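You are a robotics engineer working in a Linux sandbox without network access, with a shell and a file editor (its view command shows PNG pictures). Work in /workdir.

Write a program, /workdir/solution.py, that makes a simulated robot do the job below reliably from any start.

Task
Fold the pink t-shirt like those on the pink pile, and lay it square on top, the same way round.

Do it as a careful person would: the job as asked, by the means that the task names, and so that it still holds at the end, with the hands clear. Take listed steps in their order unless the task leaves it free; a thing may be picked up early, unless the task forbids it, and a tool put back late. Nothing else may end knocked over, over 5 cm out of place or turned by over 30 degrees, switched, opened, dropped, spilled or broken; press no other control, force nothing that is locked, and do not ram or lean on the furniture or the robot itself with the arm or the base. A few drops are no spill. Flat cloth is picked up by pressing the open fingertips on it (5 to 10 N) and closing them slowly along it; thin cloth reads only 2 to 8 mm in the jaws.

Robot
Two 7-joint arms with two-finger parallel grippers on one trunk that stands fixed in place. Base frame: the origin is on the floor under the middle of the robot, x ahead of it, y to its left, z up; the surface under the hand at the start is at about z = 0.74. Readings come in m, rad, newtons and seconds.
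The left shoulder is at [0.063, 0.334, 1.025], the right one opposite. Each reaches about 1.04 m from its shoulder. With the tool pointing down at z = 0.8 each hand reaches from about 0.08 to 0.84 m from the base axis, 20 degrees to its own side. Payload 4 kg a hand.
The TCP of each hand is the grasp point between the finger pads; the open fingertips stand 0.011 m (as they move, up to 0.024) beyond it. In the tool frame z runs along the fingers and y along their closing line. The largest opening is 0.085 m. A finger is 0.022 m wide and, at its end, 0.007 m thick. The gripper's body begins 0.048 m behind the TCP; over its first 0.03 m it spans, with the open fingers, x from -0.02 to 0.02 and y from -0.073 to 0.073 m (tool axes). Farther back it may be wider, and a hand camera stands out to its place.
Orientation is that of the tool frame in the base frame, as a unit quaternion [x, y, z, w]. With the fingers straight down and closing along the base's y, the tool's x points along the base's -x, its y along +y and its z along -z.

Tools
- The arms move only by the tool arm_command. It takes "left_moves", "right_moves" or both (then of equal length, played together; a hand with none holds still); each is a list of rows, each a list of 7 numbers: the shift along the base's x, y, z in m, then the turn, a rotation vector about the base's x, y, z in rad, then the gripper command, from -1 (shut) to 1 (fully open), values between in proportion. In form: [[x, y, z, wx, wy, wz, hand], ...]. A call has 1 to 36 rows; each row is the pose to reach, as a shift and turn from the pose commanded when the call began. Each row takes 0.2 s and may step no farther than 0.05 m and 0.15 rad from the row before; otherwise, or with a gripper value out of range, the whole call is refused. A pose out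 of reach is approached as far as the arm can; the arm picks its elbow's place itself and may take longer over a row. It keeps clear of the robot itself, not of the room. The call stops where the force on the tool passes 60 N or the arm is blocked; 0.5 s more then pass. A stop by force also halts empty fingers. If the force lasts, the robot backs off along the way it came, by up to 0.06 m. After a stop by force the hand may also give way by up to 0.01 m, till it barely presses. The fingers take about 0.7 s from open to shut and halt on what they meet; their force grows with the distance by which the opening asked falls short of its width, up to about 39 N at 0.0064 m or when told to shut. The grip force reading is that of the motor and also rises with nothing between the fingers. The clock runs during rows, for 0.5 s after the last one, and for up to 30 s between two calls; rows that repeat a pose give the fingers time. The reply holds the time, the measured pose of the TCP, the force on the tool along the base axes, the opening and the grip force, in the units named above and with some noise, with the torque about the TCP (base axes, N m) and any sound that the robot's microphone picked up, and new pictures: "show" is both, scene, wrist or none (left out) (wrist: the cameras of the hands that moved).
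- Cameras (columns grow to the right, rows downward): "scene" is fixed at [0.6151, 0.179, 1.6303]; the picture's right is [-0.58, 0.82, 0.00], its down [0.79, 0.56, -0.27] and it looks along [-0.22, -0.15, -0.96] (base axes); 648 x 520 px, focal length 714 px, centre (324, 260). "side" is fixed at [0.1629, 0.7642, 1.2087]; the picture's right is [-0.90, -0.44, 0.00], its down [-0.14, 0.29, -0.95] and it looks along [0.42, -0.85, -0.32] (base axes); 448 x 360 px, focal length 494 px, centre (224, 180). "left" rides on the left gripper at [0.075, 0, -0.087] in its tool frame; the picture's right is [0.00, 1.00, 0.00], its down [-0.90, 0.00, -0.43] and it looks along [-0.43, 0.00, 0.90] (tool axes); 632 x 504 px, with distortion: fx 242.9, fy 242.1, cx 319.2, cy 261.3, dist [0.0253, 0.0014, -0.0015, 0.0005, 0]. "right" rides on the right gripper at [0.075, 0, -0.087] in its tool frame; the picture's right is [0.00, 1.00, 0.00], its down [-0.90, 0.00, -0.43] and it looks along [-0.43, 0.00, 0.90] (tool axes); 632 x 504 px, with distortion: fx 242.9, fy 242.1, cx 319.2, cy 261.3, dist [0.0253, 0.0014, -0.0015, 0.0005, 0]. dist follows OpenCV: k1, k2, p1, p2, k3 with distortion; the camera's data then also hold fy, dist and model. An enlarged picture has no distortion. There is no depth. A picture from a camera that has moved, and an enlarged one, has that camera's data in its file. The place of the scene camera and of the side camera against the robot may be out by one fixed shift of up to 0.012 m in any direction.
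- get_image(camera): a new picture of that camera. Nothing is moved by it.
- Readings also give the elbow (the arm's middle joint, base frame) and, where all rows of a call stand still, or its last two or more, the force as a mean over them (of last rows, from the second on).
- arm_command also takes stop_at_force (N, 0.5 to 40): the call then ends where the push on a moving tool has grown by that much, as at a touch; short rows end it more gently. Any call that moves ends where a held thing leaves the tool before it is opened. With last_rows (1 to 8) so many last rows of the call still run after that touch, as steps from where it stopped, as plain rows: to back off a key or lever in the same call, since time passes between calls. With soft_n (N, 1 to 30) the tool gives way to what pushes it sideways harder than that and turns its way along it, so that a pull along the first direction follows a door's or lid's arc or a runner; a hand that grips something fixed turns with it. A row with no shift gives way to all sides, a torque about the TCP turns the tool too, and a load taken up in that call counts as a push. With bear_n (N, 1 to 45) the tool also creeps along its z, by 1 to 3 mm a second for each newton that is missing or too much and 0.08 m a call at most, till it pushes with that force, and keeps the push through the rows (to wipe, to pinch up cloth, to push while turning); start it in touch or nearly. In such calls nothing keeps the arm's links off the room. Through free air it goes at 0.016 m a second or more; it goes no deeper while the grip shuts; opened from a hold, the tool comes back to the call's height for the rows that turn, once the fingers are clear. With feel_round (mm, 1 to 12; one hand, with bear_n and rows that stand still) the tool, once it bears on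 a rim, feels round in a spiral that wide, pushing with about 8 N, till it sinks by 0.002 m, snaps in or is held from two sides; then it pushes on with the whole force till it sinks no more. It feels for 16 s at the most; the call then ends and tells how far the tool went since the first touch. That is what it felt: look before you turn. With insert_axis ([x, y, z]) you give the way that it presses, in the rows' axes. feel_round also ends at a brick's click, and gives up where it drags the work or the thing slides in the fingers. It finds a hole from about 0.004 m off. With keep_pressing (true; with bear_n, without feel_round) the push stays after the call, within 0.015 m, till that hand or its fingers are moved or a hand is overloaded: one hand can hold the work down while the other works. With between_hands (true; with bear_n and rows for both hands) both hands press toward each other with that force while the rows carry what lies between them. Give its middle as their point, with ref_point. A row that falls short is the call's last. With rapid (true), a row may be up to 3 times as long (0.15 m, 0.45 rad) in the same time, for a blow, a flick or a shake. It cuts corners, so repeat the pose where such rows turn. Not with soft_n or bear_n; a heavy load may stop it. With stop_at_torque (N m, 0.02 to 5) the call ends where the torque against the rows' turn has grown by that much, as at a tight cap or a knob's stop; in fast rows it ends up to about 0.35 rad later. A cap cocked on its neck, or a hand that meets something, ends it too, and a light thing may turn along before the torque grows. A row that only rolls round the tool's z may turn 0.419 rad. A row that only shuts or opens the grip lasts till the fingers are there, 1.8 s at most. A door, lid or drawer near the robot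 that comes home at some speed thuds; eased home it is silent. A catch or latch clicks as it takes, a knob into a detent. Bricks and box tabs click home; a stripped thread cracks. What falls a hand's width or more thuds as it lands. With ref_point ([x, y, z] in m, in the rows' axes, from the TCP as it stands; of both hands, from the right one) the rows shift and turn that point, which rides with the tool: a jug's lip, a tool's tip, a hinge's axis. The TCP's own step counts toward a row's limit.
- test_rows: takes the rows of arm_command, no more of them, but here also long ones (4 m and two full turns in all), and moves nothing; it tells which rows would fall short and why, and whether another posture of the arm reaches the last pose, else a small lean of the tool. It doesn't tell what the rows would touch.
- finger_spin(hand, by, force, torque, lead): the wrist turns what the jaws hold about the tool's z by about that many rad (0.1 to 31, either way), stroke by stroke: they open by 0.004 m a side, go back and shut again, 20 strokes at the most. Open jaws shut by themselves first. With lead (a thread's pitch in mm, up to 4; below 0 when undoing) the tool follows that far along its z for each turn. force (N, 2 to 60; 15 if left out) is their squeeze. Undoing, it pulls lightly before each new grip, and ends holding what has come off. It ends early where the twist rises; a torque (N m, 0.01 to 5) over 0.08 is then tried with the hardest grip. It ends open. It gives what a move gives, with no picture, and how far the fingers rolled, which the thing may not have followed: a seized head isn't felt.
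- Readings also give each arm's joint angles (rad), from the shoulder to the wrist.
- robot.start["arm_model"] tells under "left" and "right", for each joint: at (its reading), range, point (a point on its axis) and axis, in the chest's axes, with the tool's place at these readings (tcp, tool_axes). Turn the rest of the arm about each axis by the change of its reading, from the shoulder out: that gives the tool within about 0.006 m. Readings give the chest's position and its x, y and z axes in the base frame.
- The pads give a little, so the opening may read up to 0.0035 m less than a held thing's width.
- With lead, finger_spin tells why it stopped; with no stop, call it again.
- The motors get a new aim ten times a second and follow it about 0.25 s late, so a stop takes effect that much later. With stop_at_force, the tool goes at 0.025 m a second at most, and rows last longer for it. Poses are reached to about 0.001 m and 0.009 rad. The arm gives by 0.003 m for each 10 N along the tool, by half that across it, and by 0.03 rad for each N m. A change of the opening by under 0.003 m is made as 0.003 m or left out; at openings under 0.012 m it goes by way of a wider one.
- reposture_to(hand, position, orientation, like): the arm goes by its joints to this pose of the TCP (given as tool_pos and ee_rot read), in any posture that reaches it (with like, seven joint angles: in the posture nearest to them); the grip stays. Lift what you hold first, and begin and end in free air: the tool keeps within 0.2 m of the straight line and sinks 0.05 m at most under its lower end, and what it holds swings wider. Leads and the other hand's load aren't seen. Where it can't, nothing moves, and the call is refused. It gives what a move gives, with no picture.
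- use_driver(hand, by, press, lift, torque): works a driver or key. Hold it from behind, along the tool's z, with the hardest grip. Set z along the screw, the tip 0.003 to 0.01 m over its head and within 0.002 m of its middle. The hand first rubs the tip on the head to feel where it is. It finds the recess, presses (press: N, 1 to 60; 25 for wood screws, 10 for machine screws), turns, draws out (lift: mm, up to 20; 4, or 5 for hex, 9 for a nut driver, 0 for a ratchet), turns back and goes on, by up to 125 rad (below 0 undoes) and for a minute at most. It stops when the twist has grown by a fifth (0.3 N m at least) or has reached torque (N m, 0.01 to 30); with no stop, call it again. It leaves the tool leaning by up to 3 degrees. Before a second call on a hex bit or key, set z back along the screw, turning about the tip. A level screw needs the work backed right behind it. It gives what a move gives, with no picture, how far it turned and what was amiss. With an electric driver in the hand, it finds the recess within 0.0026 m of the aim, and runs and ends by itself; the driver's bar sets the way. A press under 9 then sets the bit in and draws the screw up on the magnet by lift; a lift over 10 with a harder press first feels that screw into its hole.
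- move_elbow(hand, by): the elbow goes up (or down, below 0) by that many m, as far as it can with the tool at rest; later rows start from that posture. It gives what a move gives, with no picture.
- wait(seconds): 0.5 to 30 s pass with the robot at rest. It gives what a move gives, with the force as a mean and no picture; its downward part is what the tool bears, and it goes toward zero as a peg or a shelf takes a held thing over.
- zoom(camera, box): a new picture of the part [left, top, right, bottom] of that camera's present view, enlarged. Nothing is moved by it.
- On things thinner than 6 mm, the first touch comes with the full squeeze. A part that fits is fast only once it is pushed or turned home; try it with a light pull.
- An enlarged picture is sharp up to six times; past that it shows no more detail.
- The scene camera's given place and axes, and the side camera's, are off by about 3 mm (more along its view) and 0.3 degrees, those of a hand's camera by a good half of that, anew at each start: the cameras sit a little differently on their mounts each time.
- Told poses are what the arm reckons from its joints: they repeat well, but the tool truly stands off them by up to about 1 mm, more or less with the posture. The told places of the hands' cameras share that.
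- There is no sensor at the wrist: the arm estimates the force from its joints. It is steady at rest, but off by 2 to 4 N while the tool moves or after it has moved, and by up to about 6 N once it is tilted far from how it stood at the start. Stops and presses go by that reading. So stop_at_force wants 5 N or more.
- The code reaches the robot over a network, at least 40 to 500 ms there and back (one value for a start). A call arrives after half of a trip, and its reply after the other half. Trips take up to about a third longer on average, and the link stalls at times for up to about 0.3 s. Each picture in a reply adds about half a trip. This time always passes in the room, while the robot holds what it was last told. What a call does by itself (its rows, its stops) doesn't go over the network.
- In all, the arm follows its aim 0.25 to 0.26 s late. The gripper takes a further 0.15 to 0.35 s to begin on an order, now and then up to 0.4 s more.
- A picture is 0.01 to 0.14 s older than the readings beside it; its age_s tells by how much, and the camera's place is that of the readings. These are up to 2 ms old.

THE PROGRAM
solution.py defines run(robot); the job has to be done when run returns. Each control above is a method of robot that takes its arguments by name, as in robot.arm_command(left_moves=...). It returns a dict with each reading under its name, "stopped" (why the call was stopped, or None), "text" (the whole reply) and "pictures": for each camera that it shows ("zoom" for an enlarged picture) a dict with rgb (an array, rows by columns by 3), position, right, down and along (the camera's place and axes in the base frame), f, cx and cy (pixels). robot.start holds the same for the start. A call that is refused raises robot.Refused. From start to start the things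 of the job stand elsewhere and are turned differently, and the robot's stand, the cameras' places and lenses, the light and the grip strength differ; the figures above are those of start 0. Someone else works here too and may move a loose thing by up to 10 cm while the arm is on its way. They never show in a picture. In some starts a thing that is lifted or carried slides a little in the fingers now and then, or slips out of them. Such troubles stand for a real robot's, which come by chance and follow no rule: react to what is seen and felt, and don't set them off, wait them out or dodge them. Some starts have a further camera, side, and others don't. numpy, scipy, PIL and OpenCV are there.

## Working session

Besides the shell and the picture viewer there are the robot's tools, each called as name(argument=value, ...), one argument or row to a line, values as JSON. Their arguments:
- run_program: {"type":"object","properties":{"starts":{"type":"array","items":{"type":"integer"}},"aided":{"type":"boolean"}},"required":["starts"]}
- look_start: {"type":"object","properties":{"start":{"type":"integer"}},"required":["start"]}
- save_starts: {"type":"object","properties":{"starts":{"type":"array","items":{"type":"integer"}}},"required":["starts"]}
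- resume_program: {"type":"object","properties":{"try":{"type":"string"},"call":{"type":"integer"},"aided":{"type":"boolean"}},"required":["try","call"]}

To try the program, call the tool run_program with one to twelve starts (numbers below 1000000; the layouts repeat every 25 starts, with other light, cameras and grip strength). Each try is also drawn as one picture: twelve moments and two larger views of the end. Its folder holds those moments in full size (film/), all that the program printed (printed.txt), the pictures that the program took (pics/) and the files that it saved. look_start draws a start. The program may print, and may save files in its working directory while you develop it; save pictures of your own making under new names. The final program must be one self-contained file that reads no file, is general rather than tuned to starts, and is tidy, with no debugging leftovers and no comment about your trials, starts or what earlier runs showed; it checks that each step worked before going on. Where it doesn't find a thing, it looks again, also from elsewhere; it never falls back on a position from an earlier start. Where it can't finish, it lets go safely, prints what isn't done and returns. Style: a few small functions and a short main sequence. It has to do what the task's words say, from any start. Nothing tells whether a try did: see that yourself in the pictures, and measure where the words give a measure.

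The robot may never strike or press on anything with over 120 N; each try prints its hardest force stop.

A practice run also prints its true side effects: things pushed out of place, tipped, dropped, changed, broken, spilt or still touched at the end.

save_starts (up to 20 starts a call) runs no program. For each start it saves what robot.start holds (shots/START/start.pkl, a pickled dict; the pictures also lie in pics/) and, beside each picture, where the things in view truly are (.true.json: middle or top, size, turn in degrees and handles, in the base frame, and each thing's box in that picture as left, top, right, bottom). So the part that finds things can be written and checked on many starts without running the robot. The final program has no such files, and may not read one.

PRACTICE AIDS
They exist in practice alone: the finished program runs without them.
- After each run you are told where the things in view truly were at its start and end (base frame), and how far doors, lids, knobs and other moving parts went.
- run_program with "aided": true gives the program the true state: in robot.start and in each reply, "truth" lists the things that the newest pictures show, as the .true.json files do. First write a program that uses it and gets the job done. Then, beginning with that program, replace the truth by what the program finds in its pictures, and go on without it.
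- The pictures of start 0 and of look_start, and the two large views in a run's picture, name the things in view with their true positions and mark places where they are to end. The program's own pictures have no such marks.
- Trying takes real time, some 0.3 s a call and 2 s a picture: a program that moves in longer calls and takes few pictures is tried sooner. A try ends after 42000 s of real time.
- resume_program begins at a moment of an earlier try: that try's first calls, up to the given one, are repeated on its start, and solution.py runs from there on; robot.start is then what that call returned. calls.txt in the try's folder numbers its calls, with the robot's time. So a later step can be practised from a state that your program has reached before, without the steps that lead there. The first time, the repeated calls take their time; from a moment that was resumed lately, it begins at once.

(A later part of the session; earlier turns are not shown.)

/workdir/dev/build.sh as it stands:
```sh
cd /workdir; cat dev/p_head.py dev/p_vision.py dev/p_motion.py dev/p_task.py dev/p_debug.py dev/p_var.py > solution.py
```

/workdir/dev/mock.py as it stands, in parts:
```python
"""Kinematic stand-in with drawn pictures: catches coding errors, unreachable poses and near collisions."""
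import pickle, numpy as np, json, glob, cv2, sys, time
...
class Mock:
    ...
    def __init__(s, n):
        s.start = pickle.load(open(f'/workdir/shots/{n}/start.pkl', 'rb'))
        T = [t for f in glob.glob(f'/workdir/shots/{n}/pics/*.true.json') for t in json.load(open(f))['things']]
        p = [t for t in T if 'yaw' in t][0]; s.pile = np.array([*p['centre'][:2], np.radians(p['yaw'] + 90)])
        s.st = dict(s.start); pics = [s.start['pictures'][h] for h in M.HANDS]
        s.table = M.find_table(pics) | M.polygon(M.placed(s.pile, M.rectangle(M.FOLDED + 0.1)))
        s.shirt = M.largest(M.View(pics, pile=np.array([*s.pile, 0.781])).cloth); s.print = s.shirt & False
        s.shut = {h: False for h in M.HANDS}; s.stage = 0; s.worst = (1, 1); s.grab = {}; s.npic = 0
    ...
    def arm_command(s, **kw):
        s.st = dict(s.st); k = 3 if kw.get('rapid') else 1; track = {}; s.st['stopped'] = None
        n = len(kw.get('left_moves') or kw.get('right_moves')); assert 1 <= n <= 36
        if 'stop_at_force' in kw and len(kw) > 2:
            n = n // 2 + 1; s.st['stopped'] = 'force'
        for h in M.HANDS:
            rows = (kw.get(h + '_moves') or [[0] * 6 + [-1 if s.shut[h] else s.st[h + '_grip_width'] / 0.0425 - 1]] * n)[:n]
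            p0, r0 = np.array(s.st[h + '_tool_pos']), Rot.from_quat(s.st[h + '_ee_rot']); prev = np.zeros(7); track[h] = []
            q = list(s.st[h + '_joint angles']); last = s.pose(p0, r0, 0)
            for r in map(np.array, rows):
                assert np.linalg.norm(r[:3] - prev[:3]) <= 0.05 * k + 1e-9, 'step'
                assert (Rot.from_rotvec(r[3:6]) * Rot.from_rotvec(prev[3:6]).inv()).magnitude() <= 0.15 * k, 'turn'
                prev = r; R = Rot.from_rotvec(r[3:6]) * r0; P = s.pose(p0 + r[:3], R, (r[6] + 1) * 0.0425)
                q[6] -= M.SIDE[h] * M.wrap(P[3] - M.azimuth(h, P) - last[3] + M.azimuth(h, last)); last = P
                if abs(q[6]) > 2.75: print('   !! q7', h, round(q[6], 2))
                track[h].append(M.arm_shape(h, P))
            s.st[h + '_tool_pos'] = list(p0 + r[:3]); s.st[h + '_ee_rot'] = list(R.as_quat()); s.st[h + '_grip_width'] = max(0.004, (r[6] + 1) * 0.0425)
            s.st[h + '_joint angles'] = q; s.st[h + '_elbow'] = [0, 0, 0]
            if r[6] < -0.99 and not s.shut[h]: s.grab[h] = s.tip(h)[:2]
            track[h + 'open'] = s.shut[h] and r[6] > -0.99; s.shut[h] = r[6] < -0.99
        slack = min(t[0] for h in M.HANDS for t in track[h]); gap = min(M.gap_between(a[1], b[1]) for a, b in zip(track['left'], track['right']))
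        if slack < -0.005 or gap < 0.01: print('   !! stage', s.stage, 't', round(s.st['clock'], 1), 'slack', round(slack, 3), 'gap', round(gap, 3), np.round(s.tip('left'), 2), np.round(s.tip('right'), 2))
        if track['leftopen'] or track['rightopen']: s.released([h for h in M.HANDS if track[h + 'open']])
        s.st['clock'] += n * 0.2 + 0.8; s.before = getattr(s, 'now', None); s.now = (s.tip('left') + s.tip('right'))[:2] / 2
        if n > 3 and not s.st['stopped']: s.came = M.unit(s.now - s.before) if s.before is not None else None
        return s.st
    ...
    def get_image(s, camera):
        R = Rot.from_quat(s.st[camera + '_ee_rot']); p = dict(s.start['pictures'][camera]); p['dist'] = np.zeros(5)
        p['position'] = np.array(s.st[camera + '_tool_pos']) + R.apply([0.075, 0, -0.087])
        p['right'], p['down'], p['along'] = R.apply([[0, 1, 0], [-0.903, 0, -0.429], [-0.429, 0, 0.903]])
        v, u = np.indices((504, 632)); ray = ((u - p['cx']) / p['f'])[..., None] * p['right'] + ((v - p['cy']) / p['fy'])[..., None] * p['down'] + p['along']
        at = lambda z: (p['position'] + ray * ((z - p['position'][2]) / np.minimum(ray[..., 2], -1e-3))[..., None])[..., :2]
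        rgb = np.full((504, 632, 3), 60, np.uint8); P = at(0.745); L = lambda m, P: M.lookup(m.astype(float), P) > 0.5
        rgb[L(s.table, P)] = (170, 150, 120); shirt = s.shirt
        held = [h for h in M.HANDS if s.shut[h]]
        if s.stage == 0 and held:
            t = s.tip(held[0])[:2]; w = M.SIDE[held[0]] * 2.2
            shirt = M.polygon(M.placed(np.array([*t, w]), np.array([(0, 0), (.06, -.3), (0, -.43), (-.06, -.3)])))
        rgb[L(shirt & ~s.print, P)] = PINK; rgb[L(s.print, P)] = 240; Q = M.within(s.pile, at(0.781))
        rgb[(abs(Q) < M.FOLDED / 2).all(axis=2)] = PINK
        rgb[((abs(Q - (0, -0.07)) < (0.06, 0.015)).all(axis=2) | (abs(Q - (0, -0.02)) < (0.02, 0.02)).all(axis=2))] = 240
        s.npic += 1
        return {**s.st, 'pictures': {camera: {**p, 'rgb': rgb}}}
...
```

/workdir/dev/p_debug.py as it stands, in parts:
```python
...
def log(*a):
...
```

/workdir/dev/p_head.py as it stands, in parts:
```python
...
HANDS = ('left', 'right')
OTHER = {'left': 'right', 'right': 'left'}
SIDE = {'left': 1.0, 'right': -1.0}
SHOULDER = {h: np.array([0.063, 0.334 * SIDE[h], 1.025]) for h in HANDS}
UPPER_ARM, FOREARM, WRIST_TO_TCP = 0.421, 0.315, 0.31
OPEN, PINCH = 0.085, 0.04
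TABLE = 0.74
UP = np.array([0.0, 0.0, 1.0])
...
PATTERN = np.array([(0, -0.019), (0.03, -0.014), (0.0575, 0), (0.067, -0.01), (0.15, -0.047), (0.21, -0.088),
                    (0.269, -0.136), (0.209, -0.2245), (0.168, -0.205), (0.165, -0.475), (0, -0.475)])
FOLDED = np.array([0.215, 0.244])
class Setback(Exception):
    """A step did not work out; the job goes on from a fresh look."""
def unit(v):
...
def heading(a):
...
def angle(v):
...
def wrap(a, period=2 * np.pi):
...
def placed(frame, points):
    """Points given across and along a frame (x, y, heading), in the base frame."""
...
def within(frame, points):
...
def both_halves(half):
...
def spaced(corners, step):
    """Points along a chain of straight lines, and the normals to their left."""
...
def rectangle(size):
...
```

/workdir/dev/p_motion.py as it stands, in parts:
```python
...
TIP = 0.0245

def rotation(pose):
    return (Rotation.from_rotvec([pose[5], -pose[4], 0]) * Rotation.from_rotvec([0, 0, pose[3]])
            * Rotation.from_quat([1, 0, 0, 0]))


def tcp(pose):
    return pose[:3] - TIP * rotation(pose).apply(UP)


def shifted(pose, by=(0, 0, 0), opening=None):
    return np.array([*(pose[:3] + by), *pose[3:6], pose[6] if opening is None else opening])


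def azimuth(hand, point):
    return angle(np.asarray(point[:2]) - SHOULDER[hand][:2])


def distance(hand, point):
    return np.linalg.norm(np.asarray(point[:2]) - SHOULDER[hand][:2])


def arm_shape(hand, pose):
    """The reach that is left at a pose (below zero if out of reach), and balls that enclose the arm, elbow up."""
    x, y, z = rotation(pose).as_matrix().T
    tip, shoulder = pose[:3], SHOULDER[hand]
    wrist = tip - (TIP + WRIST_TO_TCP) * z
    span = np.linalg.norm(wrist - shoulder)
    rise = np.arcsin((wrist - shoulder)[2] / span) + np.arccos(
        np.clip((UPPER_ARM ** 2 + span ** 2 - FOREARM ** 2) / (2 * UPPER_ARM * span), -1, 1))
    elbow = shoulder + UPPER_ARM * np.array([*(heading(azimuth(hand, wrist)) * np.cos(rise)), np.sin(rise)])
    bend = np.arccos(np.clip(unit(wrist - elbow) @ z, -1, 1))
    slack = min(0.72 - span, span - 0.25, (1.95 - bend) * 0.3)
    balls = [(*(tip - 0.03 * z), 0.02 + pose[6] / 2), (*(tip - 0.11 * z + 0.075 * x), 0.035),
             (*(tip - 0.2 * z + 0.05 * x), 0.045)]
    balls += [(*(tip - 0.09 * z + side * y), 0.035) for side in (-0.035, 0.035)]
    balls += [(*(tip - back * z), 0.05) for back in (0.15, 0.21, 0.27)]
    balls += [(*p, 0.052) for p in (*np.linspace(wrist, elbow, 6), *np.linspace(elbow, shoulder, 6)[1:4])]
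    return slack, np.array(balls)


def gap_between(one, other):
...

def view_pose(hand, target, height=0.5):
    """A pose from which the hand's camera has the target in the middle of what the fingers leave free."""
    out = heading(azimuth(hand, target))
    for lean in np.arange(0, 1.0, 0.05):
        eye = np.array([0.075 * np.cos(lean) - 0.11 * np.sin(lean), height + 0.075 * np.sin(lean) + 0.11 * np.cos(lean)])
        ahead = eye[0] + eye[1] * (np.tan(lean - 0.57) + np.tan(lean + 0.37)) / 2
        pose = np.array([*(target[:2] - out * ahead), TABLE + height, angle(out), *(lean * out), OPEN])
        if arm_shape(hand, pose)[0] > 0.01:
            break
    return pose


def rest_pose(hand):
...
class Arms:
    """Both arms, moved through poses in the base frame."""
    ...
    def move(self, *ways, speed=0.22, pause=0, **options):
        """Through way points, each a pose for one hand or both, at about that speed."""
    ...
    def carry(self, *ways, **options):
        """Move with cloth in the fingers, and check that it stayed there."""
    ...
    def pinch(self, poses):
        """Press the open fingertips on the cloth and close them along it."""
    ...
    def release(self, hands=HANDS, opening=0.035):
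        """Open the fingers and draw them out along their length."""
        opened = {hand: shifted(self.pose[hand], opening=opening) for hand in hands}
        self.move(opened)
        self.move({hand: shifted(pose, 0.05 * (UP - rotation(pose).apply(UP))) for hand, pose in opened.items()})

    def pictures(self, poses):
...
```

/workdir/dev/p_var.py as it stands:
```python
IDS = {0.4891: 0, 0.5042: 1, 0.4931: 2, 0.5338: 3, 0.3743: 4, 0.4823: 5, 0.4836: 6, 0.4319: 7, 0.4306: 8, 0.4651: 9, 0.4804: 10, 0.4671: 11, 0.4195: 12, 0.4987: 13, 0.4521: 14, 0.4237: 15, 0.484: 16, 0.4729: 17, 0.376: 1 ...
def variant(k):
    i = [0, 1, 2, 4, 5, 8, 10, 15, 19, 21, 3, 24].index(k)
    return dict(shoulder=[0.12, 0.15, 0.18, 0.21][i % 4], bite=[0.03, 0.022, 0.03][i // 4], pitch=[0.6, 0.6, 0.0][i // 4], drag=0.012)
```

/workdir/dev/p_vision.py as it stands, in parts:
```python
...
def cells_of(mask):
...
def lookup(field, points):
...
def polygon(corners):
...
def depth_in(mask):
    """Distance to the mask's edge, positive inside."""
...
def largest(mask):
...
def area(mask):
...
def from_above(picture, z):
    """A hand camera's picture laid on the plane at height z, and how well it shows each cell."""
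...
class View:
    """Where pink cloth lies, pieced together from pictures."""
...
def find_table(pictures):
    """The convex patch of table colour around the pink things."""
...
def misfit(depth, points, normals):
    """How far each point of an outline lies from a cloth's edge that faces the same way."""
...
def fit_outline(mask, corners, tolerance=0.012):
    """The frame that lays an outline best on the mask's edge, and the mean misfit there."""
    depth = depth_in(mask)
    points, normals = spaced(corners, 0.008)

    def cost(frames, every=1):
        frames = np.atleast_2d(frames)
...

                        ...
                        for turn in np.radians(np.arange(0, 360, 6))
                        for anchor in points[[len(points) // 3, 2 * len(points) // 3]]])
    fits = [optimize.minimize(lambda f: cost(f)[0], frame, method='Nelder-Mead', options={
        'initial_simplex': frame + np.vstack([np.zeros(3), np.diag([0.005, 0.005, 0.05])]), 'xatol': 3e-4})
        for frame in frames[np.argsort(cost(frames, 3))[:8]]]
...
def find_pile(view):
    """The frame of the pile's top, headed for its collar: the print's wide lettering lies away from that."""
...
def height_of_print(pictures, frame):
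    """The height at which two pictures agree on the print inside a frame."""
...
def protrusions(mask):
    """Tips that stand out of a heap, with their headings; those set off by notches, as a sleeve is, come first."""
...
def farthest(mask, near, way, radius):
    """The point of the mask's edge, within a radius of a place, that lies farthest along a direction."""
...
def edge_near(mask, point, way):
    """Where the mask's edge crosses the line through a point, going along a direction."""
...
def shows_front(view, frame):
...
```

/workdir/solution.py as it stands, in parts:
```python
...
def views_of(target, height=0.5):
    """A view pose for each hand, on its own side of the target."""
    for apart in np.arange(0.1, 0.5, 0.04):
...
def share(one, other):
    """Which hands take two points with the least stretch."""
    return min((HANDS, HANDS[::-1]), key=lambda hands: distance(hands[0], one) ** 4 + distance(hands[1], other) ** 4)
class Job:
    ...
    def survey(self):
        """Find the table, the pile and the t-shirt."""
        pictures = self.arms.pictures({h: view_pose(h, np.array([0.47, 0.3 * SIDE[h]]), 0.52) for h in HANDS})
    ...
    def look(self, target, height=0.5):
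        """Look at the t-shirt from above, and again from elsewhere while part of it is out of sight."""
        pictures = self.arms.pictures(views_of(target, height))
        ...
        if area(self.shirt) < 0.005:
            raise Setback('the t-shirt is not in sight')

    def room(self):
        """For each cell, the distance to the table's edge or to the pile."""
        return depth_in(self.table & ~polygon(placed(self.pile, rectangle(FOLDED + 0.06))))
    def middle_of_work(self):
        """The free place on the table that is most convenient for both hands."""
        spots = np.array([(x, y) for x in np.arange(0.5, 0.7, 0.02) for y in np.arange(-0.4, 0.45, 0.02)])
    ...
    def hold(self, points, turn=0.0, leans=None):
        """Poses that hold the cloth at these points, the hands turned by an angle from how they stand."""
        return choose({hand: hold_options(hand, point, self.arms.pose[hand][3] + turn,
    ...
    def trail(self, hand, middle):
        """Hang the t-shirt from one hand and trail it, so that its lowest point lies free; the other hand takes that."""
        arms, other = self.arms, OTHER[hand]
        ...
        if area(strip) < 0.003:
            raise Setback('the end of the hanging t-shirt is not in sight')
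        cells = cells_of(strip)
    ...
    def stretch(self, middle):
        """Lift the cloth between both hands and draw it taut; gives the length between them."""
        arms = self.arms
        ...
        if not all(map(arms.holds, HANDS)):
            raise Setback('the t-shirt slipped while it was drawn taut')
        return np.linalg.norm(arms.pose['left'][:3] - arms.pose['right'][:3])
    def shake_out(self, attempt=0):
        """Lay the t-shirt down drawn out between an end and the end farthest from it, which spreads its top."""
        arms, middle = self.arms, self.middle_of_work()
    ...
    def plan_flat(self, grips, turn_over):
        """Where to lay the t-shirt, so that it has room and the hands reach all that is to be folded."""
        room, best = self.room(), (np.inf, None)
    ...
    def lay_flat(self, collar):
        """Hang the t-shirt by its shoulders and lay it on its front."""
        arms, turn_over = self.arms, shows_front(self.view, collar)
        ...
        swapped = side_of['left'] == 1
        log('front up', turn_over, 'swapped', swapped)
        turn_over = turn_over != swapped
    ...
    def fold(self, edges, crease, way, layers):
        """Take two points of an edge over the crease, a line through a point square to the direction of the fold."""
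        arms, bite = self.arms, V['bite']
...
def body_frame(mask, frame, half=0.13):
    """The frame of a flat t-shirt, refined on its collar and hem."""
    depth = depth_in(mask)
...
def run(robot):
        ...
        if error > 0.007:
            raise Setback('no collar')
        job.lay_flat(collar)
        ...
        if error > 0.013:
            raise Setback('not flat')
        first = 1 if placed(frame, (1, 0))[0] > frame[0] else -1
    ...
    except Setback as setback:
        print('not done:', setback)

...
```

```bash
cd /workdir && python3 - <<'EOF'
import re
s=open('dev/p_motion.py').read()
a=s.index('def rotation(pose):'); b=s.index('def view_pose(')
s=s[:a]+'''def rotation(pose):
    return (Rotation.from_rotvec(pose[..., [5, 4, 3]] * (1, -1, 0)) * Rotation.from_rotvec(pose[..., 3:4] * UP)
            * Rotation.from_quat([1, 0, 0, 0]))


def tcp(pose):
    return pose[:3] - TIP * rotation(pose).apply(UP)


def shifted(pose, by=(0, 0, 0), opening=None):
    return np.array([*(pose[:3] + by), *pose[3:6], pose[6] if opening is None else opening])


def azimuth(hand, point):
    return angle(np.asarray(point[:2]) - SHOULDER[hand][:2])


def distance(hand, point):
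    return np.linalg.norm(np.asarray(point)[..., :2] - SHOULDER[hand][:2], axis=-1)


def arm_shape(hand, poses):
    """For each pose, the reach that is left (below zero if out of reach) and balls that enclose the arm, elbow up."""
    poses = np.atleast_2d(poses)
    x, y, z = np.moveaxis(rotation(poses).as_matrix(), 2, 0)
    tip, shoulder = poses[:, :3], SHOULDER[hand]
    wrist = tip - (TIP + WRIST_TO_TCP) * z
    span = np.linalg.norm(wrist - shoulder, axis=1)
    rise = np.arcsin((wrist - shoulder)[:, 2] / span) + np.arccos(
        np.clip((UPPER_ARM ** 2 + span ** 2 - FOREARM ** 2) / (2 * UPPER_ARM * span), -1, 1))
    elbow = shoulder + UPPER_ARM * np.c_[(heading(angle((wrist - shoulder).T)) * np.cos(rise)).T, np.sin(rise)]
    bend = np.arccos(np.clip(np.sum((wrist - elbow) * z, axis=1) / FOREARM, -1, 1))
    balls = [(tip - 0.03 * z, 0.02 + poses[:, 6] / 2), (tip - 0.11 * z + 0.075 * x, 0.035),
             (tip - 0.2 * z + 0.05 * x, 0.045)]
    balls += [(tip - 0.09 * z + side * y, 0.035) for side in (-0.035, 0.035)]
    balls += [(tip - back * z, 0.05) for back in (0.15, 0.21, 0.27)]
    balls += [(p, 0.052) for p in (*np.linspace(wrist, elbow, 6), *np.linspace(elbow, shoulder, 6)[1:4])]
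    return (np.min([0.72 - span, span - 0.25, (1.95 - bend) * 0.3], axis=0),
            np.stack([np.c_[middle, np.broadcast_to(radius, len(poses))] for middle, radius in balls], axis=1))


def gaps_between(left, right):
    """The clearance of each shape of one arm from each shape of the other."""
    left, right = left[:, None, :, None], right[None, :, None, :]
    return np.min(np.linalg.norm(left[..., :3] - right[..., :3], axis=-1) - left[..., 3] - right[..., 3], axis=(2, 3))


def cheapest(options):
    """Of the (cost, pose) options of each hand, the best that are in reach and keep the arms apart, and their cost."""
    short = {}
    for hand, listed in options.items():
        costs, poses = map(np.array, zip(*listed))
        slack, balls = arm_shape(hand, poses)
        costs = costs + 200 * np.maximum(0, 0.008 - slack)
        best = np.argsort(costs)[:60]
        short[hand] = costs[best], poses[best], balls[best]
    if len(short) == 1:
        return {hand: short[hand][1][0]}, short[hand][0][0]
    left, right = short['left'], short['right']
    total = left[0][:, None] + right[0] + 60 * np.maximum(0, 0.035 - gaps_between(left[2], right[2]))
    i, j = np.unravel_index(np.argmin(total), total.shape)
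    return {'left': left[1][i], 'right': right[1][j]}, total[i, j]


def choose(options):
    return cheapest(options)[0]


def pinch_options(hand, point, closing, z=TABLE, opening=PINCH, then=0.0):
    """Poses with both fingertips on the surface, leaving the wrist room for a turn; askew or leaning ones cost."""
    options = []
    for turn in np.arange(-1.5, 1.51, 0.15):
        for flip in (0, np.pi, -np.pi):
            roll = wrap(closing + np.pi / 2 + turn - azimuth(hand, point), np.pi) + flip
            yaw, most = azimuth(hand, point) + roll, max(abs(roll), abs(roll + then))
            for lean in np.arange(-0.4, 0.95, 0.1) if most < 2.45 else ():
                back = 0.011 * np.cos(lean) * np.clip(lean / 0.3, -1, 1)
                pose = [*(point + back * heading(yaw)), z + 0.011 * abs(np.sin(lean)), yaw, *(lean * heading(yaw))]
                options.append((abs(turn) + 0.6 * abs(lean) + 0.1 * most, np.array([*pose, opening])))
    return options


def hold_options(hand, point, yaw, lean=(0, 0), opening=0.0):
    """Poses with the fingertips at a point; departing from the lean that is asked for costs."""
    out = heading(azimuth(hand, point))
    yaw = azimuth(hand, point) + np.clip(yaw - azimuth(hand, point), -2.5, 2.5)
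    return [(np.hypot(more, aside), np.array([*point, yaw, *(lean + more * out - aside * np.array([0, SIDE[hand]])),
                                              opening]))
            for more in np.arange(-0.5, 1.7, 0.1) for aside in (0, 0.2, 0.4)]


'''+s[b:]
s=s.replace("if arm_shape(hand, pose)[0] > 0.01:","if arm_shape(hand, pose)[0][0] > 0.01:")
open('dev/p_motion.py','w').write(s)
m=open('dev/mock.py').read()
m=m.replace("min(t[0] for h","min(t[0][0] for h").replace("M.gap_between(a[1], b[1])","M.gaps_between(a[1], b[1])[0, 0]")
m=m.replace("""s.table = M.find_table(pics) | M.polygon(M.placed(s.pile, M.rectangle(M.FOLDED + 0.1)))""",
"""c = M.cells_of(M.find_table(pics)); x0, y1 = c[:, 0].min(), c[:, 1].max()
        s.table = M.polygon(np.array([(x0, y1), (x0 + .8, y1), (x0 + .8, y1 - 1.3), (x0, y1 - 1.3)]))""")
m=m.replace("p = [t for t in T if 'yaw' in t][0];","p = ([t for t in T if 'yaw' in t] + [dict(centre=[.66, -.53], yaw=-90)])[0];")
m=m.replace("s.shirt = M.largest(M.View(pics, pile=np.array([*s.pile, 0.781])).cloth); s.print = s.shirt & False",
"""h = [t for t in T if 'own_corners' in t][0]; c, sl = np.array(h['centre'][:2]), np.array(h['own_corners'][2][:2])
        s.shirt = (np.linalg.norm(np.moveaxis(np.indices(M.GRID), 0, -1) * M.CELL + M.ORIGIN - c, axis=2) < 0.08) | M.polygon(M.placed(np.array([*sl, M.angle(sl - c)]), [(-.02, 0), (.02, 0), (.02, -.12), (-.02, -.12)]))
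        s.print = s.shirt & False""")
open('dev/mock.py','w').write(m)
EOF
cat > dev/p_task.py <<'EOF'

# ---------------------------------------------------------------- the job

TOP_EDGE = both_halves(PATTERN[:5])
OUTLINE = both_halves(PATTERN)
LENGTH = -PATTERN[-1, 1]


def views_of(target, height=0.5):
    """A view pose for each hand, on its own side of the target."""
    for apart in np.arange(0.1, 0.5, 0.04):
        poses = {hand: view_pose(hand, target + (0, SIDE[hand] * apart), height) for hand in HANDS}
        if gaps_between(*(arm_shape(hand, pose)[1] for hand, pose in poses.items()))[0, 0] > 0.06:
            break
    return poses


def nearer_hand(point):
    return min(HANDS, key=lambda hand: distance(hand, point))


def share(one, other):
    """Which hands take two points with the least stretch."""
    return min((HANDS, HANDS[::-1]), key=lambda hands: distance(hands[0], one) ** 4 + distance(hands[1], other) ** 4)


def turned(vector, by):
    return np.linalg.norm(vector) * heading(angle(vector) + by)


class Job:
    def __init__(self, robot):
        self.arms = Arms(robot)
        self.pile = self.table = self.view = self.shirt = None

    def survey(self):
        """Find the table, the pile and the t-shirt."""
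        pictures = self.arms.pictures({h: view_pose(h, np.array([0.47, 0.3 * SIDE[h]]), 0.52) for h in HANDS})
        pictures += self.arms.pictures({h: view_pose(h, np.array([0.75, 0.35 * SIDE[h]]), 0.52) for h in HANDS})
        self.table = find_table(pictures)
        rough = find_pile(View(pictures, TABLE + 0.03))
        self.pile = np.array([*rough, TABLE + 0.03])
        hand = nearer_hand(rough)
        close = self.arms.pictures({OTHER[hand]: rest_pose(OTHER[hand]), hand: view_pose(hand, rough[:2], 0.3)})[1]
        aside = max(pictures, key=lambda p: from_above(p, TABLE)[1][polygon(placed(rough, rectangle(FOLDED)))].min()
                    * min(0.25, np.linalg.norm((p['position'] - close['position'])[:2])))
        top = height_of_print([close, aside], rough)
        self.pile = np.array([*find_pile(View([close], top)), top])
        self.view = View(pictures, pile=self.pile)
        self.shirt = largest(self.view.cloth)
        log('pile', self.pile, 'table', cells_of(self.table).min(axis=0), cells_of(self.table).max(axis=0))

    def look(self, target, height=0.5, z=TABLE + 0.005):
        """Look at the t-shirt from above, and again from elsewhere while part of it is out of sight."""
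        pictures = self.arms.pictures(views_of(target, height))
        for _ in range(3):
            self.view = View(pictures, z, self.pile)
            self.shirt = largest(self.view.cloth)
            near_pile = polygon(placed(self.pile, rectangle(FOLDED + 0.16)))
            cut = self.shirt & ndimage.binary_dilation(~self.view.seen, iterations=2) & ~near_pile
            if not cut.any():
                break
            pictures += self.arms.pictures(views_of(cells_of(largest(cut)).mean(axis=0), height))
        if area(self.shirt) < 0.005:
            raise Setback('the t-shirt is not in sight')

    def room(self):
        """For each cell, the distance to the table's edge or to the pile."""
        return depth_in(self.table & ~polygon(placed(self.pile, rectangle(FOLDED + 0.04))))

    def middle_of_work(self):
        """The free place on the table that is most convenient for both hands."""
        spots = np.array([(x, y) for x in np.arange(0.5, 0.7, 0.02) for y in np.arange(-0.4, 0.45, 0.02)])
        cost = 10 * np.maximum(0, 0.25 - lookup(self.room(), spots)) + np.linalg.norm(spots - (0.55, 0.05), axis=1)
        return spots[np.argmin(cost)]

    def hold(self, points, turn=0.0, lean=(0, 0)):
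        """Poses that hold the cloth at these points, the hands turned by an angle from how they stand."""
        return choose({hand: hold_options(hand, point, self.arms.pose[hand][3] + turn, lean)
                       for hand, point in points.items()})

    def hang_and_lay(self, ends, way, turn, hanging, drag=0.07, level=TABLE, speed=0.35):
        """Lift the cloth till it hangs, turn it, and draw it down along a heading till the hands are at their ends."""
        arms = self.arms
        now, final = np.mean([arms.pose[hand][:3] for hand in ends], axis=0), np.mean(list(ends.values()), axis=0)
        begin, top = final - heading(way) * (hanging + drag), level + hanging + 0.03

        def at(middle, z, part=1.0):
            return self.hold({hand: np.array([*(middle + turned(end - final, turn * (part - 1))), z])
                              for hand, end in ends.items()}, turn * part)

        rising = [at(now[:2] + (begin - now[:2]) * part ** 2, now[2] + (top + 0.03 - now[2]) * min(1, 1.4 * part), part)
                  for part in (0.3, 0.65, 1)]
        laying = [at(begin + (final - begin) * part, level + (top - level) * height + 0.012)
                  for part, height in ((0.25, 0.76), (0.6, 0.36), (0.9, 0.04), (1, 0))]
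        arms.carry(*rising, speed=speed, pause=1)
        arms.carry(*laying)
        arms.release(ends)

    def trail(self, hand, middle):
        """Hang the t-shirt from one hand and trail it, so that its lowest point lies free; the other hand takes that."""
        arms, other = self.arms, OTHER[hand]
        way = heading(SIDE[hand] * 2.2)
        begin = middle + (0.12, -SIDE[hand] * 0.12)
        arms.carry({hand: shifted(arms.pose[hand], 0.1 * UP)}, self.hold({hand: np.array([*begin, TABLE + 0.55])}),
                   speed=0.4)
        end = np.array([*(begin + 0.46 * way), TABLE + 0.17])
        arms.carry({**self.hold({hand: end}), other: view_pose(other, begin + 0.02 * way, 0.4)})
        view = View([arms.robot.get_image(camera=other)['pictures'][other]], pile=self.pile)
        strip = largest(view.cloth)
        if area(strip) < 0.003:
            raise Setback('the end of the hanging t-shirt is not in sight')
        cells = cells_of(strip)
        out = np.linalg.norm(cells - end[:2], axis=1) * ((cells - end[:2]) @ way < 0)
        tip = cells[np.argmax(out)]
        inward = unit(cells[np.linalg.norm(cells - tip, axis=1) < 0.04].mean(axis=0) - tip)
        log('far end', tip, inward)
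        arms.pinch({other: choose({other: pinch_options(other, tip + 0.02 * inward, angle(inward)),
                                   hand: [(0, arms.pose[hand])]})[other]})

    def stretch(self, middle):
        """Lift the cloth between both hands and draw it taut; gives the length between them."""
        arms = self.arms
        line = (arms.pose['left'] - arms.pose['right'])[:3]
        points = {h: np.array([middle[0], middle[1] + SIDE[h] * np.linalg.norm(line) / 2, TABLE + 0.3]) for h in HANDS}
        arms.carry(self.hold(points, wrap(np.pi / 2 - angle(line))), speed=0.35)
        arms.move({h: shifted(arms.pose[h], (0, SIDE[h] * 0.08, 0)) for h in HANDS}, speed=0.05, stop_at_force=6)
        if not all(map(arms.holds, HANDS)):
            raise Setback('the t-shirt slipped while it was drawn taut')
        return np.linalg.norm(arms.pose['left'][:3] - arms.pose['right'][:3])

    def shake_out(self, attempt=0):
        """Lay the t-shirt down drawn out between an end and the end farthest from it, which spreads its top."""
        arms, middle = self.arms, self.middle_of_work()
        tips = protrusions(self.shirt)
        tip, way = tips[attempt % len(tips)]
        hand = 'right' if distance('right', tip) < 0.85 else 'left'
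        log('middle', middle, 'tip', tip, way)
        arms.move({OTHER[hand]: rest_pose(OTHER[hand])}, speed=0.5)
        arms.pinch(choose({hand: pinch_options(hand, tip - 0.018 * heading(way), way + np.pi / 2)}))
        self.trail(hand, middle)
        gap = self.stretch(middle + (0.1, 0)) - 0.025
        log('gap', gap)
        near = max(0.36, cells_of(self.table)[:, 0].min() + 0.04)
        self.hang_and_lay({h: np.array([near, middle[1] + SIDE[h] * gap / 2]) for h in HANDS}, np.pi, 0, 0.3, 0.08)
        self.look(middle)

    def plan_flat(self, grips, turn_over):
        """Where to lay the t-shirt, so that it has room and the hands reach all that is to be folded."""
        room, best = self.room(), (np.inf, None)
        edge = spaced(OUTLINE, 0.04)[0]
        pairs = np.array([[(0.25 * side, -0.16), (0.16 * side, -0.455)] for side in (-1, 1)]
                         + [[(-0.085, along), (0.085, along)] for along in (-0.03, -0.45)])
        for way in np.radians(np.arange(90, 271, 10) if turn_over else np.arange(-90, 91, 10)):
            for middle in ((x, y) for x in np.arange(0.46, 0.73, 0.02) for y in np.arange(-0.4, 0.45, 0.02)):
                frame = np.array([*(middle + heading(way) * LENGTH / 2), way])
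                cost = 30 * max(0, 0.012 - lookup(room, placed(frame, edge)).min())
                if cost >= best[0]:
                    continue
                sides = {h: SIDE[h] * (1 if turn_over else -1) for h in HANDS}
                far = [distance(h, placed(frame, grips * (sides[h], 1))) for h in HANDS]
                far += [distance(h, placed(frame, grips * (sides[h], 1) - (0, 0.5))) - 0.05 for h in HANDS]
                far += [distance(h, p) for points in placed(frame, pairs) for h, p in zip(share(*points), points)]
                cost += 10 * np.sum(np.maximum(0, np.array(far) - 0.68) ** 2)
                cost += 10 * np.sum(np.maximum(0, 0.36 - np.array(far)) ** 2)
                best = min(best, (cost, frame), key=lambda b: b[0])
        log('plan', *best)
        return best[1]

    def lay_flat(self, collar):
        """Hang the t-shirt by its shoulders and lay it on its front."""
        arms, turn_over = self.arms, shows_front(self.view, collar)
        grip = np.array([V['shoulder'], np.interp(V['shoulder'], *PATTERN[:7].T)])
        outward = {side: unit(placed(collar, (side * 0.45, 0.9)) - collar[:2]) for side in (-1, 1)}
        edges = {side: edge_near(self.shirt, placed(collar, grip * (side, 1)), outward[side]) for side in (-1, 1)}
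        side_of = dict(zip(share(edges[-1], edges[1]), (-1, 1)))
        swapped = side_of['left'] == 1
        log('front up', turn_over, 'swapped', swapped)
        turn_over = turn_over != swapped
        flat = self.plan_flat(grip, turn_over)
        ends = {h: placed(flat, ((grip[0] - 0.016) * SIDE[h] * (1 if turn_over else -1), grip[1] - 0.03)) for h in HANDS}
        turn = angle(ends['left'] - ends['right']) - angle(edges[side_of['left']] - edges[side_of['right']])
        arms.pinch(choose({h: pinch_options(h, edges[s] - 0.012 * outward[s], angle(outward[s]), then=turn)
                           for h, s in side_of.items()}))
        self.hang_and_lay(ends, flat[2], turn, LENGTH + grip[1] - 0.03)
        self.look(placed(flat, (0, -LENGTH / 2)))

    def fold(self, edges, crease, way, layers):
        """Take two points of an edge over the crease, a line through a point square to the direction of the fold."""
        bite, plans = V['bite'], []
        for hands in (HANDS, HANDS[::-1]):
            points = dict(zip(hands, edges))
            grips, cost = cheapest({h: pinch_options(h, p + (bite - PINCH / 2) * way, angle(way))
                                    for h, p in points.items()})
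            ways = []
            for part, height in ((0.25, 0.5), (0.5, 0.75), (0.75, 0.55), (1, 0)):
                options = {}
                for hand, point in points.items():
                    free = (crease - point) @ way - bite
                    end = point + way * (2 * free + bite - V['drag'] - 0.0015 * layers)
                    spot = [*(grips[hand][:2] + (end - grips[hand][:2]) * part),
                            TABLE + max(height * free, 0.012 + 0.003 * layers)]
                    options[hand] = hold_options(hand, spot, grips[hand][3], -way * V['pitch'] * part)
                poses, more = cheapest(options)
                ways, cost = ways + [poses], cost + more / 4
            plans.append((cost, grips, ways))
        cost, grips, ways = min(plans, key=lambda plan: plan[0])
        log('fold costs', np.array([p[0] for p in plans]), *grips.values(), *ways[-1].values())
        self.arms.pinch(grips)
        self.arms.carry(*ways, speed=0.15)
        self.arms.release()

    def fold_side(self, frame, side, width):
        out = placed(frame, (side, 0)) - frame[:2]
        along = heading(frame[2])
        cuff = farthest(self.shirt, placed(frame, (side * 0.25, -0.16)), out, 0.13)
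        sleeve = edge_near(self.shirt, cuff - 0.025 * along, out)
        hem = edge_near(self.shirt, placed(frame, (side * 0.125, -LENGTH)), -along)
        corner = edge_near(self.shirt, hem + 0.04 * out + 0.022 * along, out)
        log('side', side, within(frame, [cuff, sleeve, hem, corner]))
        self.fold([sleeve, corner], placed(frame, (side * width, 0)), -out, 2)
        self.look(placed(frame, (0, -LENGTH / 2)))

    def fold_half(self, frame):
        along = heading(frame[2])
        edges = [edge_near(self.shirt, placed(frame, (side * 0.085, -0.02)), along) for side in (-1, 1)]
        self.fold(edges, placed(frame, (0, -LENGTH / 2)), -along, 6)
        self.look(placed(frame, (0, -0.75 * LENGTH)), 0.35, TABLE + 0.012)

    def stack(self, way):
        """Hang the folded t-shirt by an edge and lay it on the pile."""
        packet, error = fit_outline(self.shirt, rectangle(FOLDED), 0.03)
        packet[2] = way + wrap(packet[2] - way, np.pi / 2)
        spread = within(packet, cells_of(self.shirt))
        low, high = np.percentile(spread, [2, 98], axis=0)
        packet[:2], size = placed(packet, (low + high) / 2), (high - low) / 0.96
        log('packet', packet, size, error)
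        lead = np.array(V['lead'], float)
        out, depth = placed(packet, lead) - packet[:2], np.abs(lead) @ size
        spots = [lead * size / 2 + across * lead[::-1] for across in V['spots']]
        edges = [edge_near(self.shirt, placed(packet, spot), out) for spot in spots]
        hands = share(*placed(self.pile, spots)) if len(spots) == 2 else [nearer_hand(self.pile)]
        turn = wrap(self.pile[2] - packet[2])
        ends = {h: placed(self.pile, within(packet, edge) - 0.025 * lead) for h, edge in zip(hands, edges)}
        self.arms.move({h: rest_pose(h) for h in HANDS if h not in hands} or self.arms.pose, speed=0.5)
        self.arms.pinch(choose({h: pinch_options(h, edge - 0.012 * out, angle(out),
                                                 then=turn - azimuth(h, ends[h]) + azimuth(h, edge))
                                for h, edge in zip(hands, edges)}))
        self.hang_and_lay(ends, angle(out) + turn, turn, depth - 0.025, 0.04, self.pile[3] + 0.01, 0.22)
        hand = nearer_hand(self.pile)
        self.arms.pictures({OTHER[hand]: rest_pose(OTHER[hand]), hand: view_pose(hand, self.pile[:2], 0.33)})


def body_frame(mask, frame, half=0.13):
    """The frame of a flat t-shirt, refined on its collar and hem."""
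    depth = depth_in(mask)
    parts = [spaced(both_halves(PATTERN[:4]), 0.006), spaced(np.array([(half, -LENGTH), (-half, -LENGTH)]), 0.012)]
    points, normals = (np.vstack(p) for p in zip(*parts))
    return optimize.minimize(
        lambda f: np.minimum(misfit(depth, placed(f, points), placed(f, normals) - f[:2]), 0.02).mean(), frame,
        method='Nelder-Mead', options={'initial_simplex': frame + np.vstack([np.zeros(3), np.diag([0.01, 0.01, 0.03])])}).x


def run(robot):
    job = Job(robot)
    try:
        job.survey()
        job.shake_out()
        collar, error = fit_outline(job.shirt, TOP_EDGE)
        log('collar', collar, error)
        if error > 0.007:
            raise Setback('no collar')
        job.lay_flat(collar)
        frame, error = fit_outline(job.shirt, OUTLINE, 0.02)
        log('flat', frame, error, shows_front(job.view, frame))
        if error > 0.013:
            raise Setback('not flat')
        first = min((-1, 1), key=lambda side: np.linalg.norm(placed(frame, (side, 0)) - job.pile[:2]))
        job.fold_side(frame, first, FOLDED[0] / 2)
        frame = body_frame(job.shirt, frame, 0.09)
        job.fold_side(frame, -first, FOLDED[0] / 2)
        frame = body_frame(job.shirt, frame, 0.09)
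        job.fold_half(frame)
        job.stack(frame[2] + np.pi)
    except Setback as setback:
        print('not done:', setback)
EOF
python3 - <<'EOF'
s=open('/workdir/dev/p_var.py').read().split('def variant')[0]
s+='''def variant(k):
    L = [0, 1, 2, 4, 5, 8, 10, 15, 19, 21, 3, 24]
    i = L.index(k) if k in L else 1
    lead, spots = {4: ((0, -1), [0]), 0: ((0, -1), [0]), 5: ((0, -1), [0]), 21: ((1, 0), [0]), 1: ((1, 0), [0]), 8: ((1, 0), [0]),
                   2: ((0, -1), [-.08, .08]), 10: ((0, -1), [-.08, .08]), 19: ((0, -1), [-.08, .08]), 15: ((0, 1), [-.08, .08]), 3: ((0, 1), [0]), 24: ((0, 1), [-.08, .08])}.get(k, ((0, -1), [0]))
    return dict(shoulder=[0.12, 0.15, 0.18, 0.21][i % 4], bite=[0.03, 0.022, 0.03][i // 4], pitch=[0.6, 0.6, 0.0][i // 4], drag=0.012, lead=lead, spots=spots)
'''
open('/workdir/dev/p_var.py','w').write(s)
EOF
sh dev/build.sh && cd tmp && rm -f log.txt && (python3 ../dev/mock.py 0 1 2 4 5 8 > m1.txt 2>&1 & mkdir -p b; cd b; rm -f log.txt; python3 ../../dev/mock.py 10 15 19 21 3 24 > ../m2.txt 2>&1; wait); cat m1.txt m2.txt; cat log.txt b/log.txt | grep -E '^(variant|plan)' | cut -c1-70
```

```text
== start 0
   !! stage 3 t 61.6 slack -0.085 gap 0.099 [0.62 0.18 0.85] [ 0.53 -0.12  0.85]
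   clock 109 stage 6 pics 19 cpu 7
== start 1
   clock 111 stage 6 pics 19 cpu 7
== start 2
   !! stage 3 t 65.0 slack 0.036 gap 0.0 [0.85 0.16 0.82] [0.55 0.24 0.83]
   clock 111 stage 6 pics 19 cpu 7
== start 4
   !! stage 3 t 64.0 slack -0.056 gap 0.097 [0.56 0.16 0.85] [ 0.63 -0.14  0.85]
   clock 112 stage 6 pics 19 cpu 6
== start 5
   !! stage 4 t 76.2 slack -0.071 gap 0.094 [0.62 0.23 0.85] [ 0.53 -0.06  0.85]
   !! stage 4 t 80.2 slack 0.011 gap 0.002 [0.69 0.38 0.82] [0.52 0.37 0.83]
   !! stage 4 t 82.2 slack 0.01 gap 0.01 [0.69 0.38 0.75] [0.52 0.37 0.75]
   clock 111 stage 6 pics 19 cpu 6
== start 8
   !! stage 3 t 63.2 slack -0.025 gap 0.127 [0.68 0.15 0.85] [ 0.6  -0.15  0.85]
   clock 111 stage 6 pics 19 cpu 6
== start 10
   !! stage 3 t 62.2 slack -0.01 gap 0.081 [0.54 0.24 0.85] [ 0.5  -0.05  0.85]
   !! stage 5 t 93.4 slack 0.081 gap -0.009 [0.6  0.18 0.82] [0.45 0.16 0.83]
   clock 113 stage 6 pics 19 cpu 8
== start 15
   !! stage 5 t 94.0 slack 0.021 gap 0.004 [ 0.69 -0.14  0.82] [ 0.53 -0.14  0.83]
   clock 111 stage 6 pics 19 cpu 7
== start 19
not done: an edge of the t-shirt is not where it belongs
   clock 79 stage 4 pics 15 cpu 6
== start 21
   clock 110 stage 6 pics 19 cpu 7
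== start 3
   !! stage 2 t 52.6 slack 0.075 gap 0.004 [ 0.53 -0.24  0.83] [ 0.82 -0.15  0.83]
   !! stage 3 t 65.6 slack 0.086 gap 0.004 [0.82 0.16 0.83] [0.53 0.24 0.83]
   clock 112 stage 6 pics 19 cpu 7
== start 24
   !! q7 left -2.82
   !! q7 left -2.82
   !! q7 left -2.79
   !! q7 left -2.76
   clock 110 stage 6 pics 19 cpu 7
variant 0 {'shoulder': 0.12, 'bite': 0.03, 'pitch': 0.6, 'drag': 0.012
plan 0.508 [0.6, 0.338, 1.571]
variant 1 {'shoulder': 0.15, 'bite': 0.03, 'pitch': 0.6, 'drag': 0.012
plan 0.342 [0.303, 0.02, 3.142]
variant 2 {'shoulder': 0.18, 'bite': 0.03, 'pitch': 0.6, 'drag': 0.012
plan 0.671 [0.343, 0.0, 3.142]
variant 4 {'shoulder': 0.21, 'bite': 0.03, 'pitch': 0.6, 'drag': 0.012
plan 1.03 [0.62, -0.357, 4.712]
variant 5 {'shoulder': 0.12, 'bite': 0.022, 'pitch': 0.6, 'drag': 0.01
plan 0.805 [0.6, 0.398, 1.571]
variant 8 {'shoulder': 0.15, 'bite': 0.022, 'pitch': 0.6, 'drag': 0.01
plan 1.139 [0.66, 0.318, 1.571]
variant 10 {'shoulder': 0.18, 'bite': 0.022, 'pitch': 0.6, 'drag': 0.0
plan 0.457 [0.479, 0.434, 1.745]
variant 15 {'shoulder': 0.21, 'bite': 0.022, 'pitch': 0.6, 'drag': 0.0
plan 0.975 [0.6, 0.378, 1.571]
variant 19 {'shoulder': 0.12, 'bite': 0.03, 'pitch': 0.0, 'drag': 0.01
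plan 0.654 [0.334, -0.279, 3.665]
variant 21 {'shoulder': 0.15, 'bite': 0.03, 'pitch': 0.0, 'drag': 0.01
plan 0.165 [0.419, -0.323, 4.363]
variant 3 {'shoulder': 0.18, 'bite': 0.03, 'pitch': 0.0, 'drag': 0.012
plan 0.608 [0.323, 0.0, 3.142]
variant 24 {'shoulder': 0.21, 'bite': 0.03, 'pitch': 0.0, 'drag': 0.01
plan 1.54 [0.66, 0.358, 1.571]
```

```bash
cd /workdir/tmp && grep -v '^#' b/log.txt | sed -n '/variant 19/,/variant 21/p' | cut -c1-260; sed -n '/variant 24/,$p' b/log.txt | grep -E 'q7 -2\.[6-9]' | cut -c1-200
```

```text
variant 19 {'shoulder': 0.12, 'bite': 0.03, 'pitch': 0.0, 'drag': 0.012, 'lead': (0, -1), 'spots': [-0.08, 0.08]}
pile [0.521, -0.155, 0.156, 0.78] table [0.282, -0.554] [1.084, 0.748]
middle [0.54, 0.24] tip [0.468, 0.255] 1.952
far end [0.64, 0.334] [-0.576, -0.817]
gap 0.514
collar [0.628, 0.095, -0.67] 0.001
front up True swapped False
plan 0.654 [0.334, -0.279, 3.665]
flat [0.337, -0.277, -2.62] 0.002 True
side 1 [[0.269, -0.14], [0.251, -0.165], [0.125, -0.476], [0.167, -0.454]]
fold costs [0.704, 0.126] [0.652, 0.086, 0.74, 0.522, -0.0, -0.0, 0.04] [0.36, 0.014, 0.74, 0.522, -0.0, -0.0, 0.04] [0.684, 0.03, 0.758, 0.522, -0.0, 0.0, 0.0] [0.475, -0.187, 0.758, 0.522, -0.0, -0.0, 0.0]
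side -1 [[-0.27, -0.136], [-0.253, -0.161], [-0.125, -0.476], [-0.169, -0.454]]
fold costs [2.389, 1.753] [0.815, -0.185, 0.749, -0.07, 0.898, -0.063, 0.04] [0.598, -0.406, 0.74, 0.53, -0.0, -0.0, 0.04] [0.774, -0.126, 0.758, -0.07, 0.336, -0.417, 0.0] [0.478, -0.202, 0.758, 0.53, -0.0, -0.0, 0.0]
variant 21 {'shoulder': 0.15, 'bite': 0.03, 'pitch': 0.0, 'drag': 0.012, 'lead': (1, 0), 'spots': [0]}
#70 t=102.6 real=40 rows=23 | l:[np.float64(0.3833393805957268), np.float64(-0.25144094631708236), np.float64(1.108878724933677)] F[0.0, 0.0, 0.0] w0.004 e[0, 0, 0] q7 -2.815481292325257 | r:[np.float
```

```bash
cd /workdir && python3 - <<'EOF'
s=open('dev/p_task.py').read()
s=s.replace("edge = spaced(OUTLINE, 0.04)[0]\n","edge = np.vstack([spaced(OUTLINE, 0.04)[0], (0, -LENGTH / 2)])\n")
open('dev/p_task.py','w').write(s)
s=open('dev/p_motion.py').read()
s=s.replace("""        self.move({hand: shifted(pose, 0.05 * (UP - rotation(pose).apply(UP))) for hand, pose in opened.items()})
""","""        self.move(choose({hand: hold_options(hand, pose[:3] + 0.04 * (UP - rotation(pose).apply(UP)), pose[3],
                                             pose[4:6], opening) for hand, pose in opened.items()}))
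""")
open('dev/p_motion.py','w').write(s)
EOF
sh dev/build.sh && cd tmp && rm -f log.txt && python3 ../dev/mock.py 0 19 5; grep plan log.txt
```

```text
== start 0
   clock 108 stage 6 pics 19 cpu 7
== start 19
   !! stage 4 t 78.0 slack 0.013 gap -0.009 [0.61 0.46 0.82] [0.45 0.43 0.83]
   !! stage 4 t 80.0 slack 0.013 gap 0.006 [0.61 0.46 0.75] [0.45 0.43 0.75]
   !! stage 5 t 89.6 slack 0.024 gap 0.006 [0.56 0.22 1.09] [ 0.55 -0.    1.09]
   clock 109 stage 6 pics 19 cpu 7
== start 5
   !! stage 4 t 79.2 slack 0.011 gap 0.002 [0.69 0.38 0.82] [0.52 0.37 0.83]
   !! stage 4 t 81.2 slack 0.01 gap 0.01 [0.69 0.38 0.75] [0.52 0.37 0.75]
   clock 110 stage 6 pics 19 cpu 7
plan 0.508 [0.6, 0.338, 1.571]
plan 0.904 [0.519, 0.474, 1.745]
plan 0.805 [0.6, 0.398, 1.571]
```

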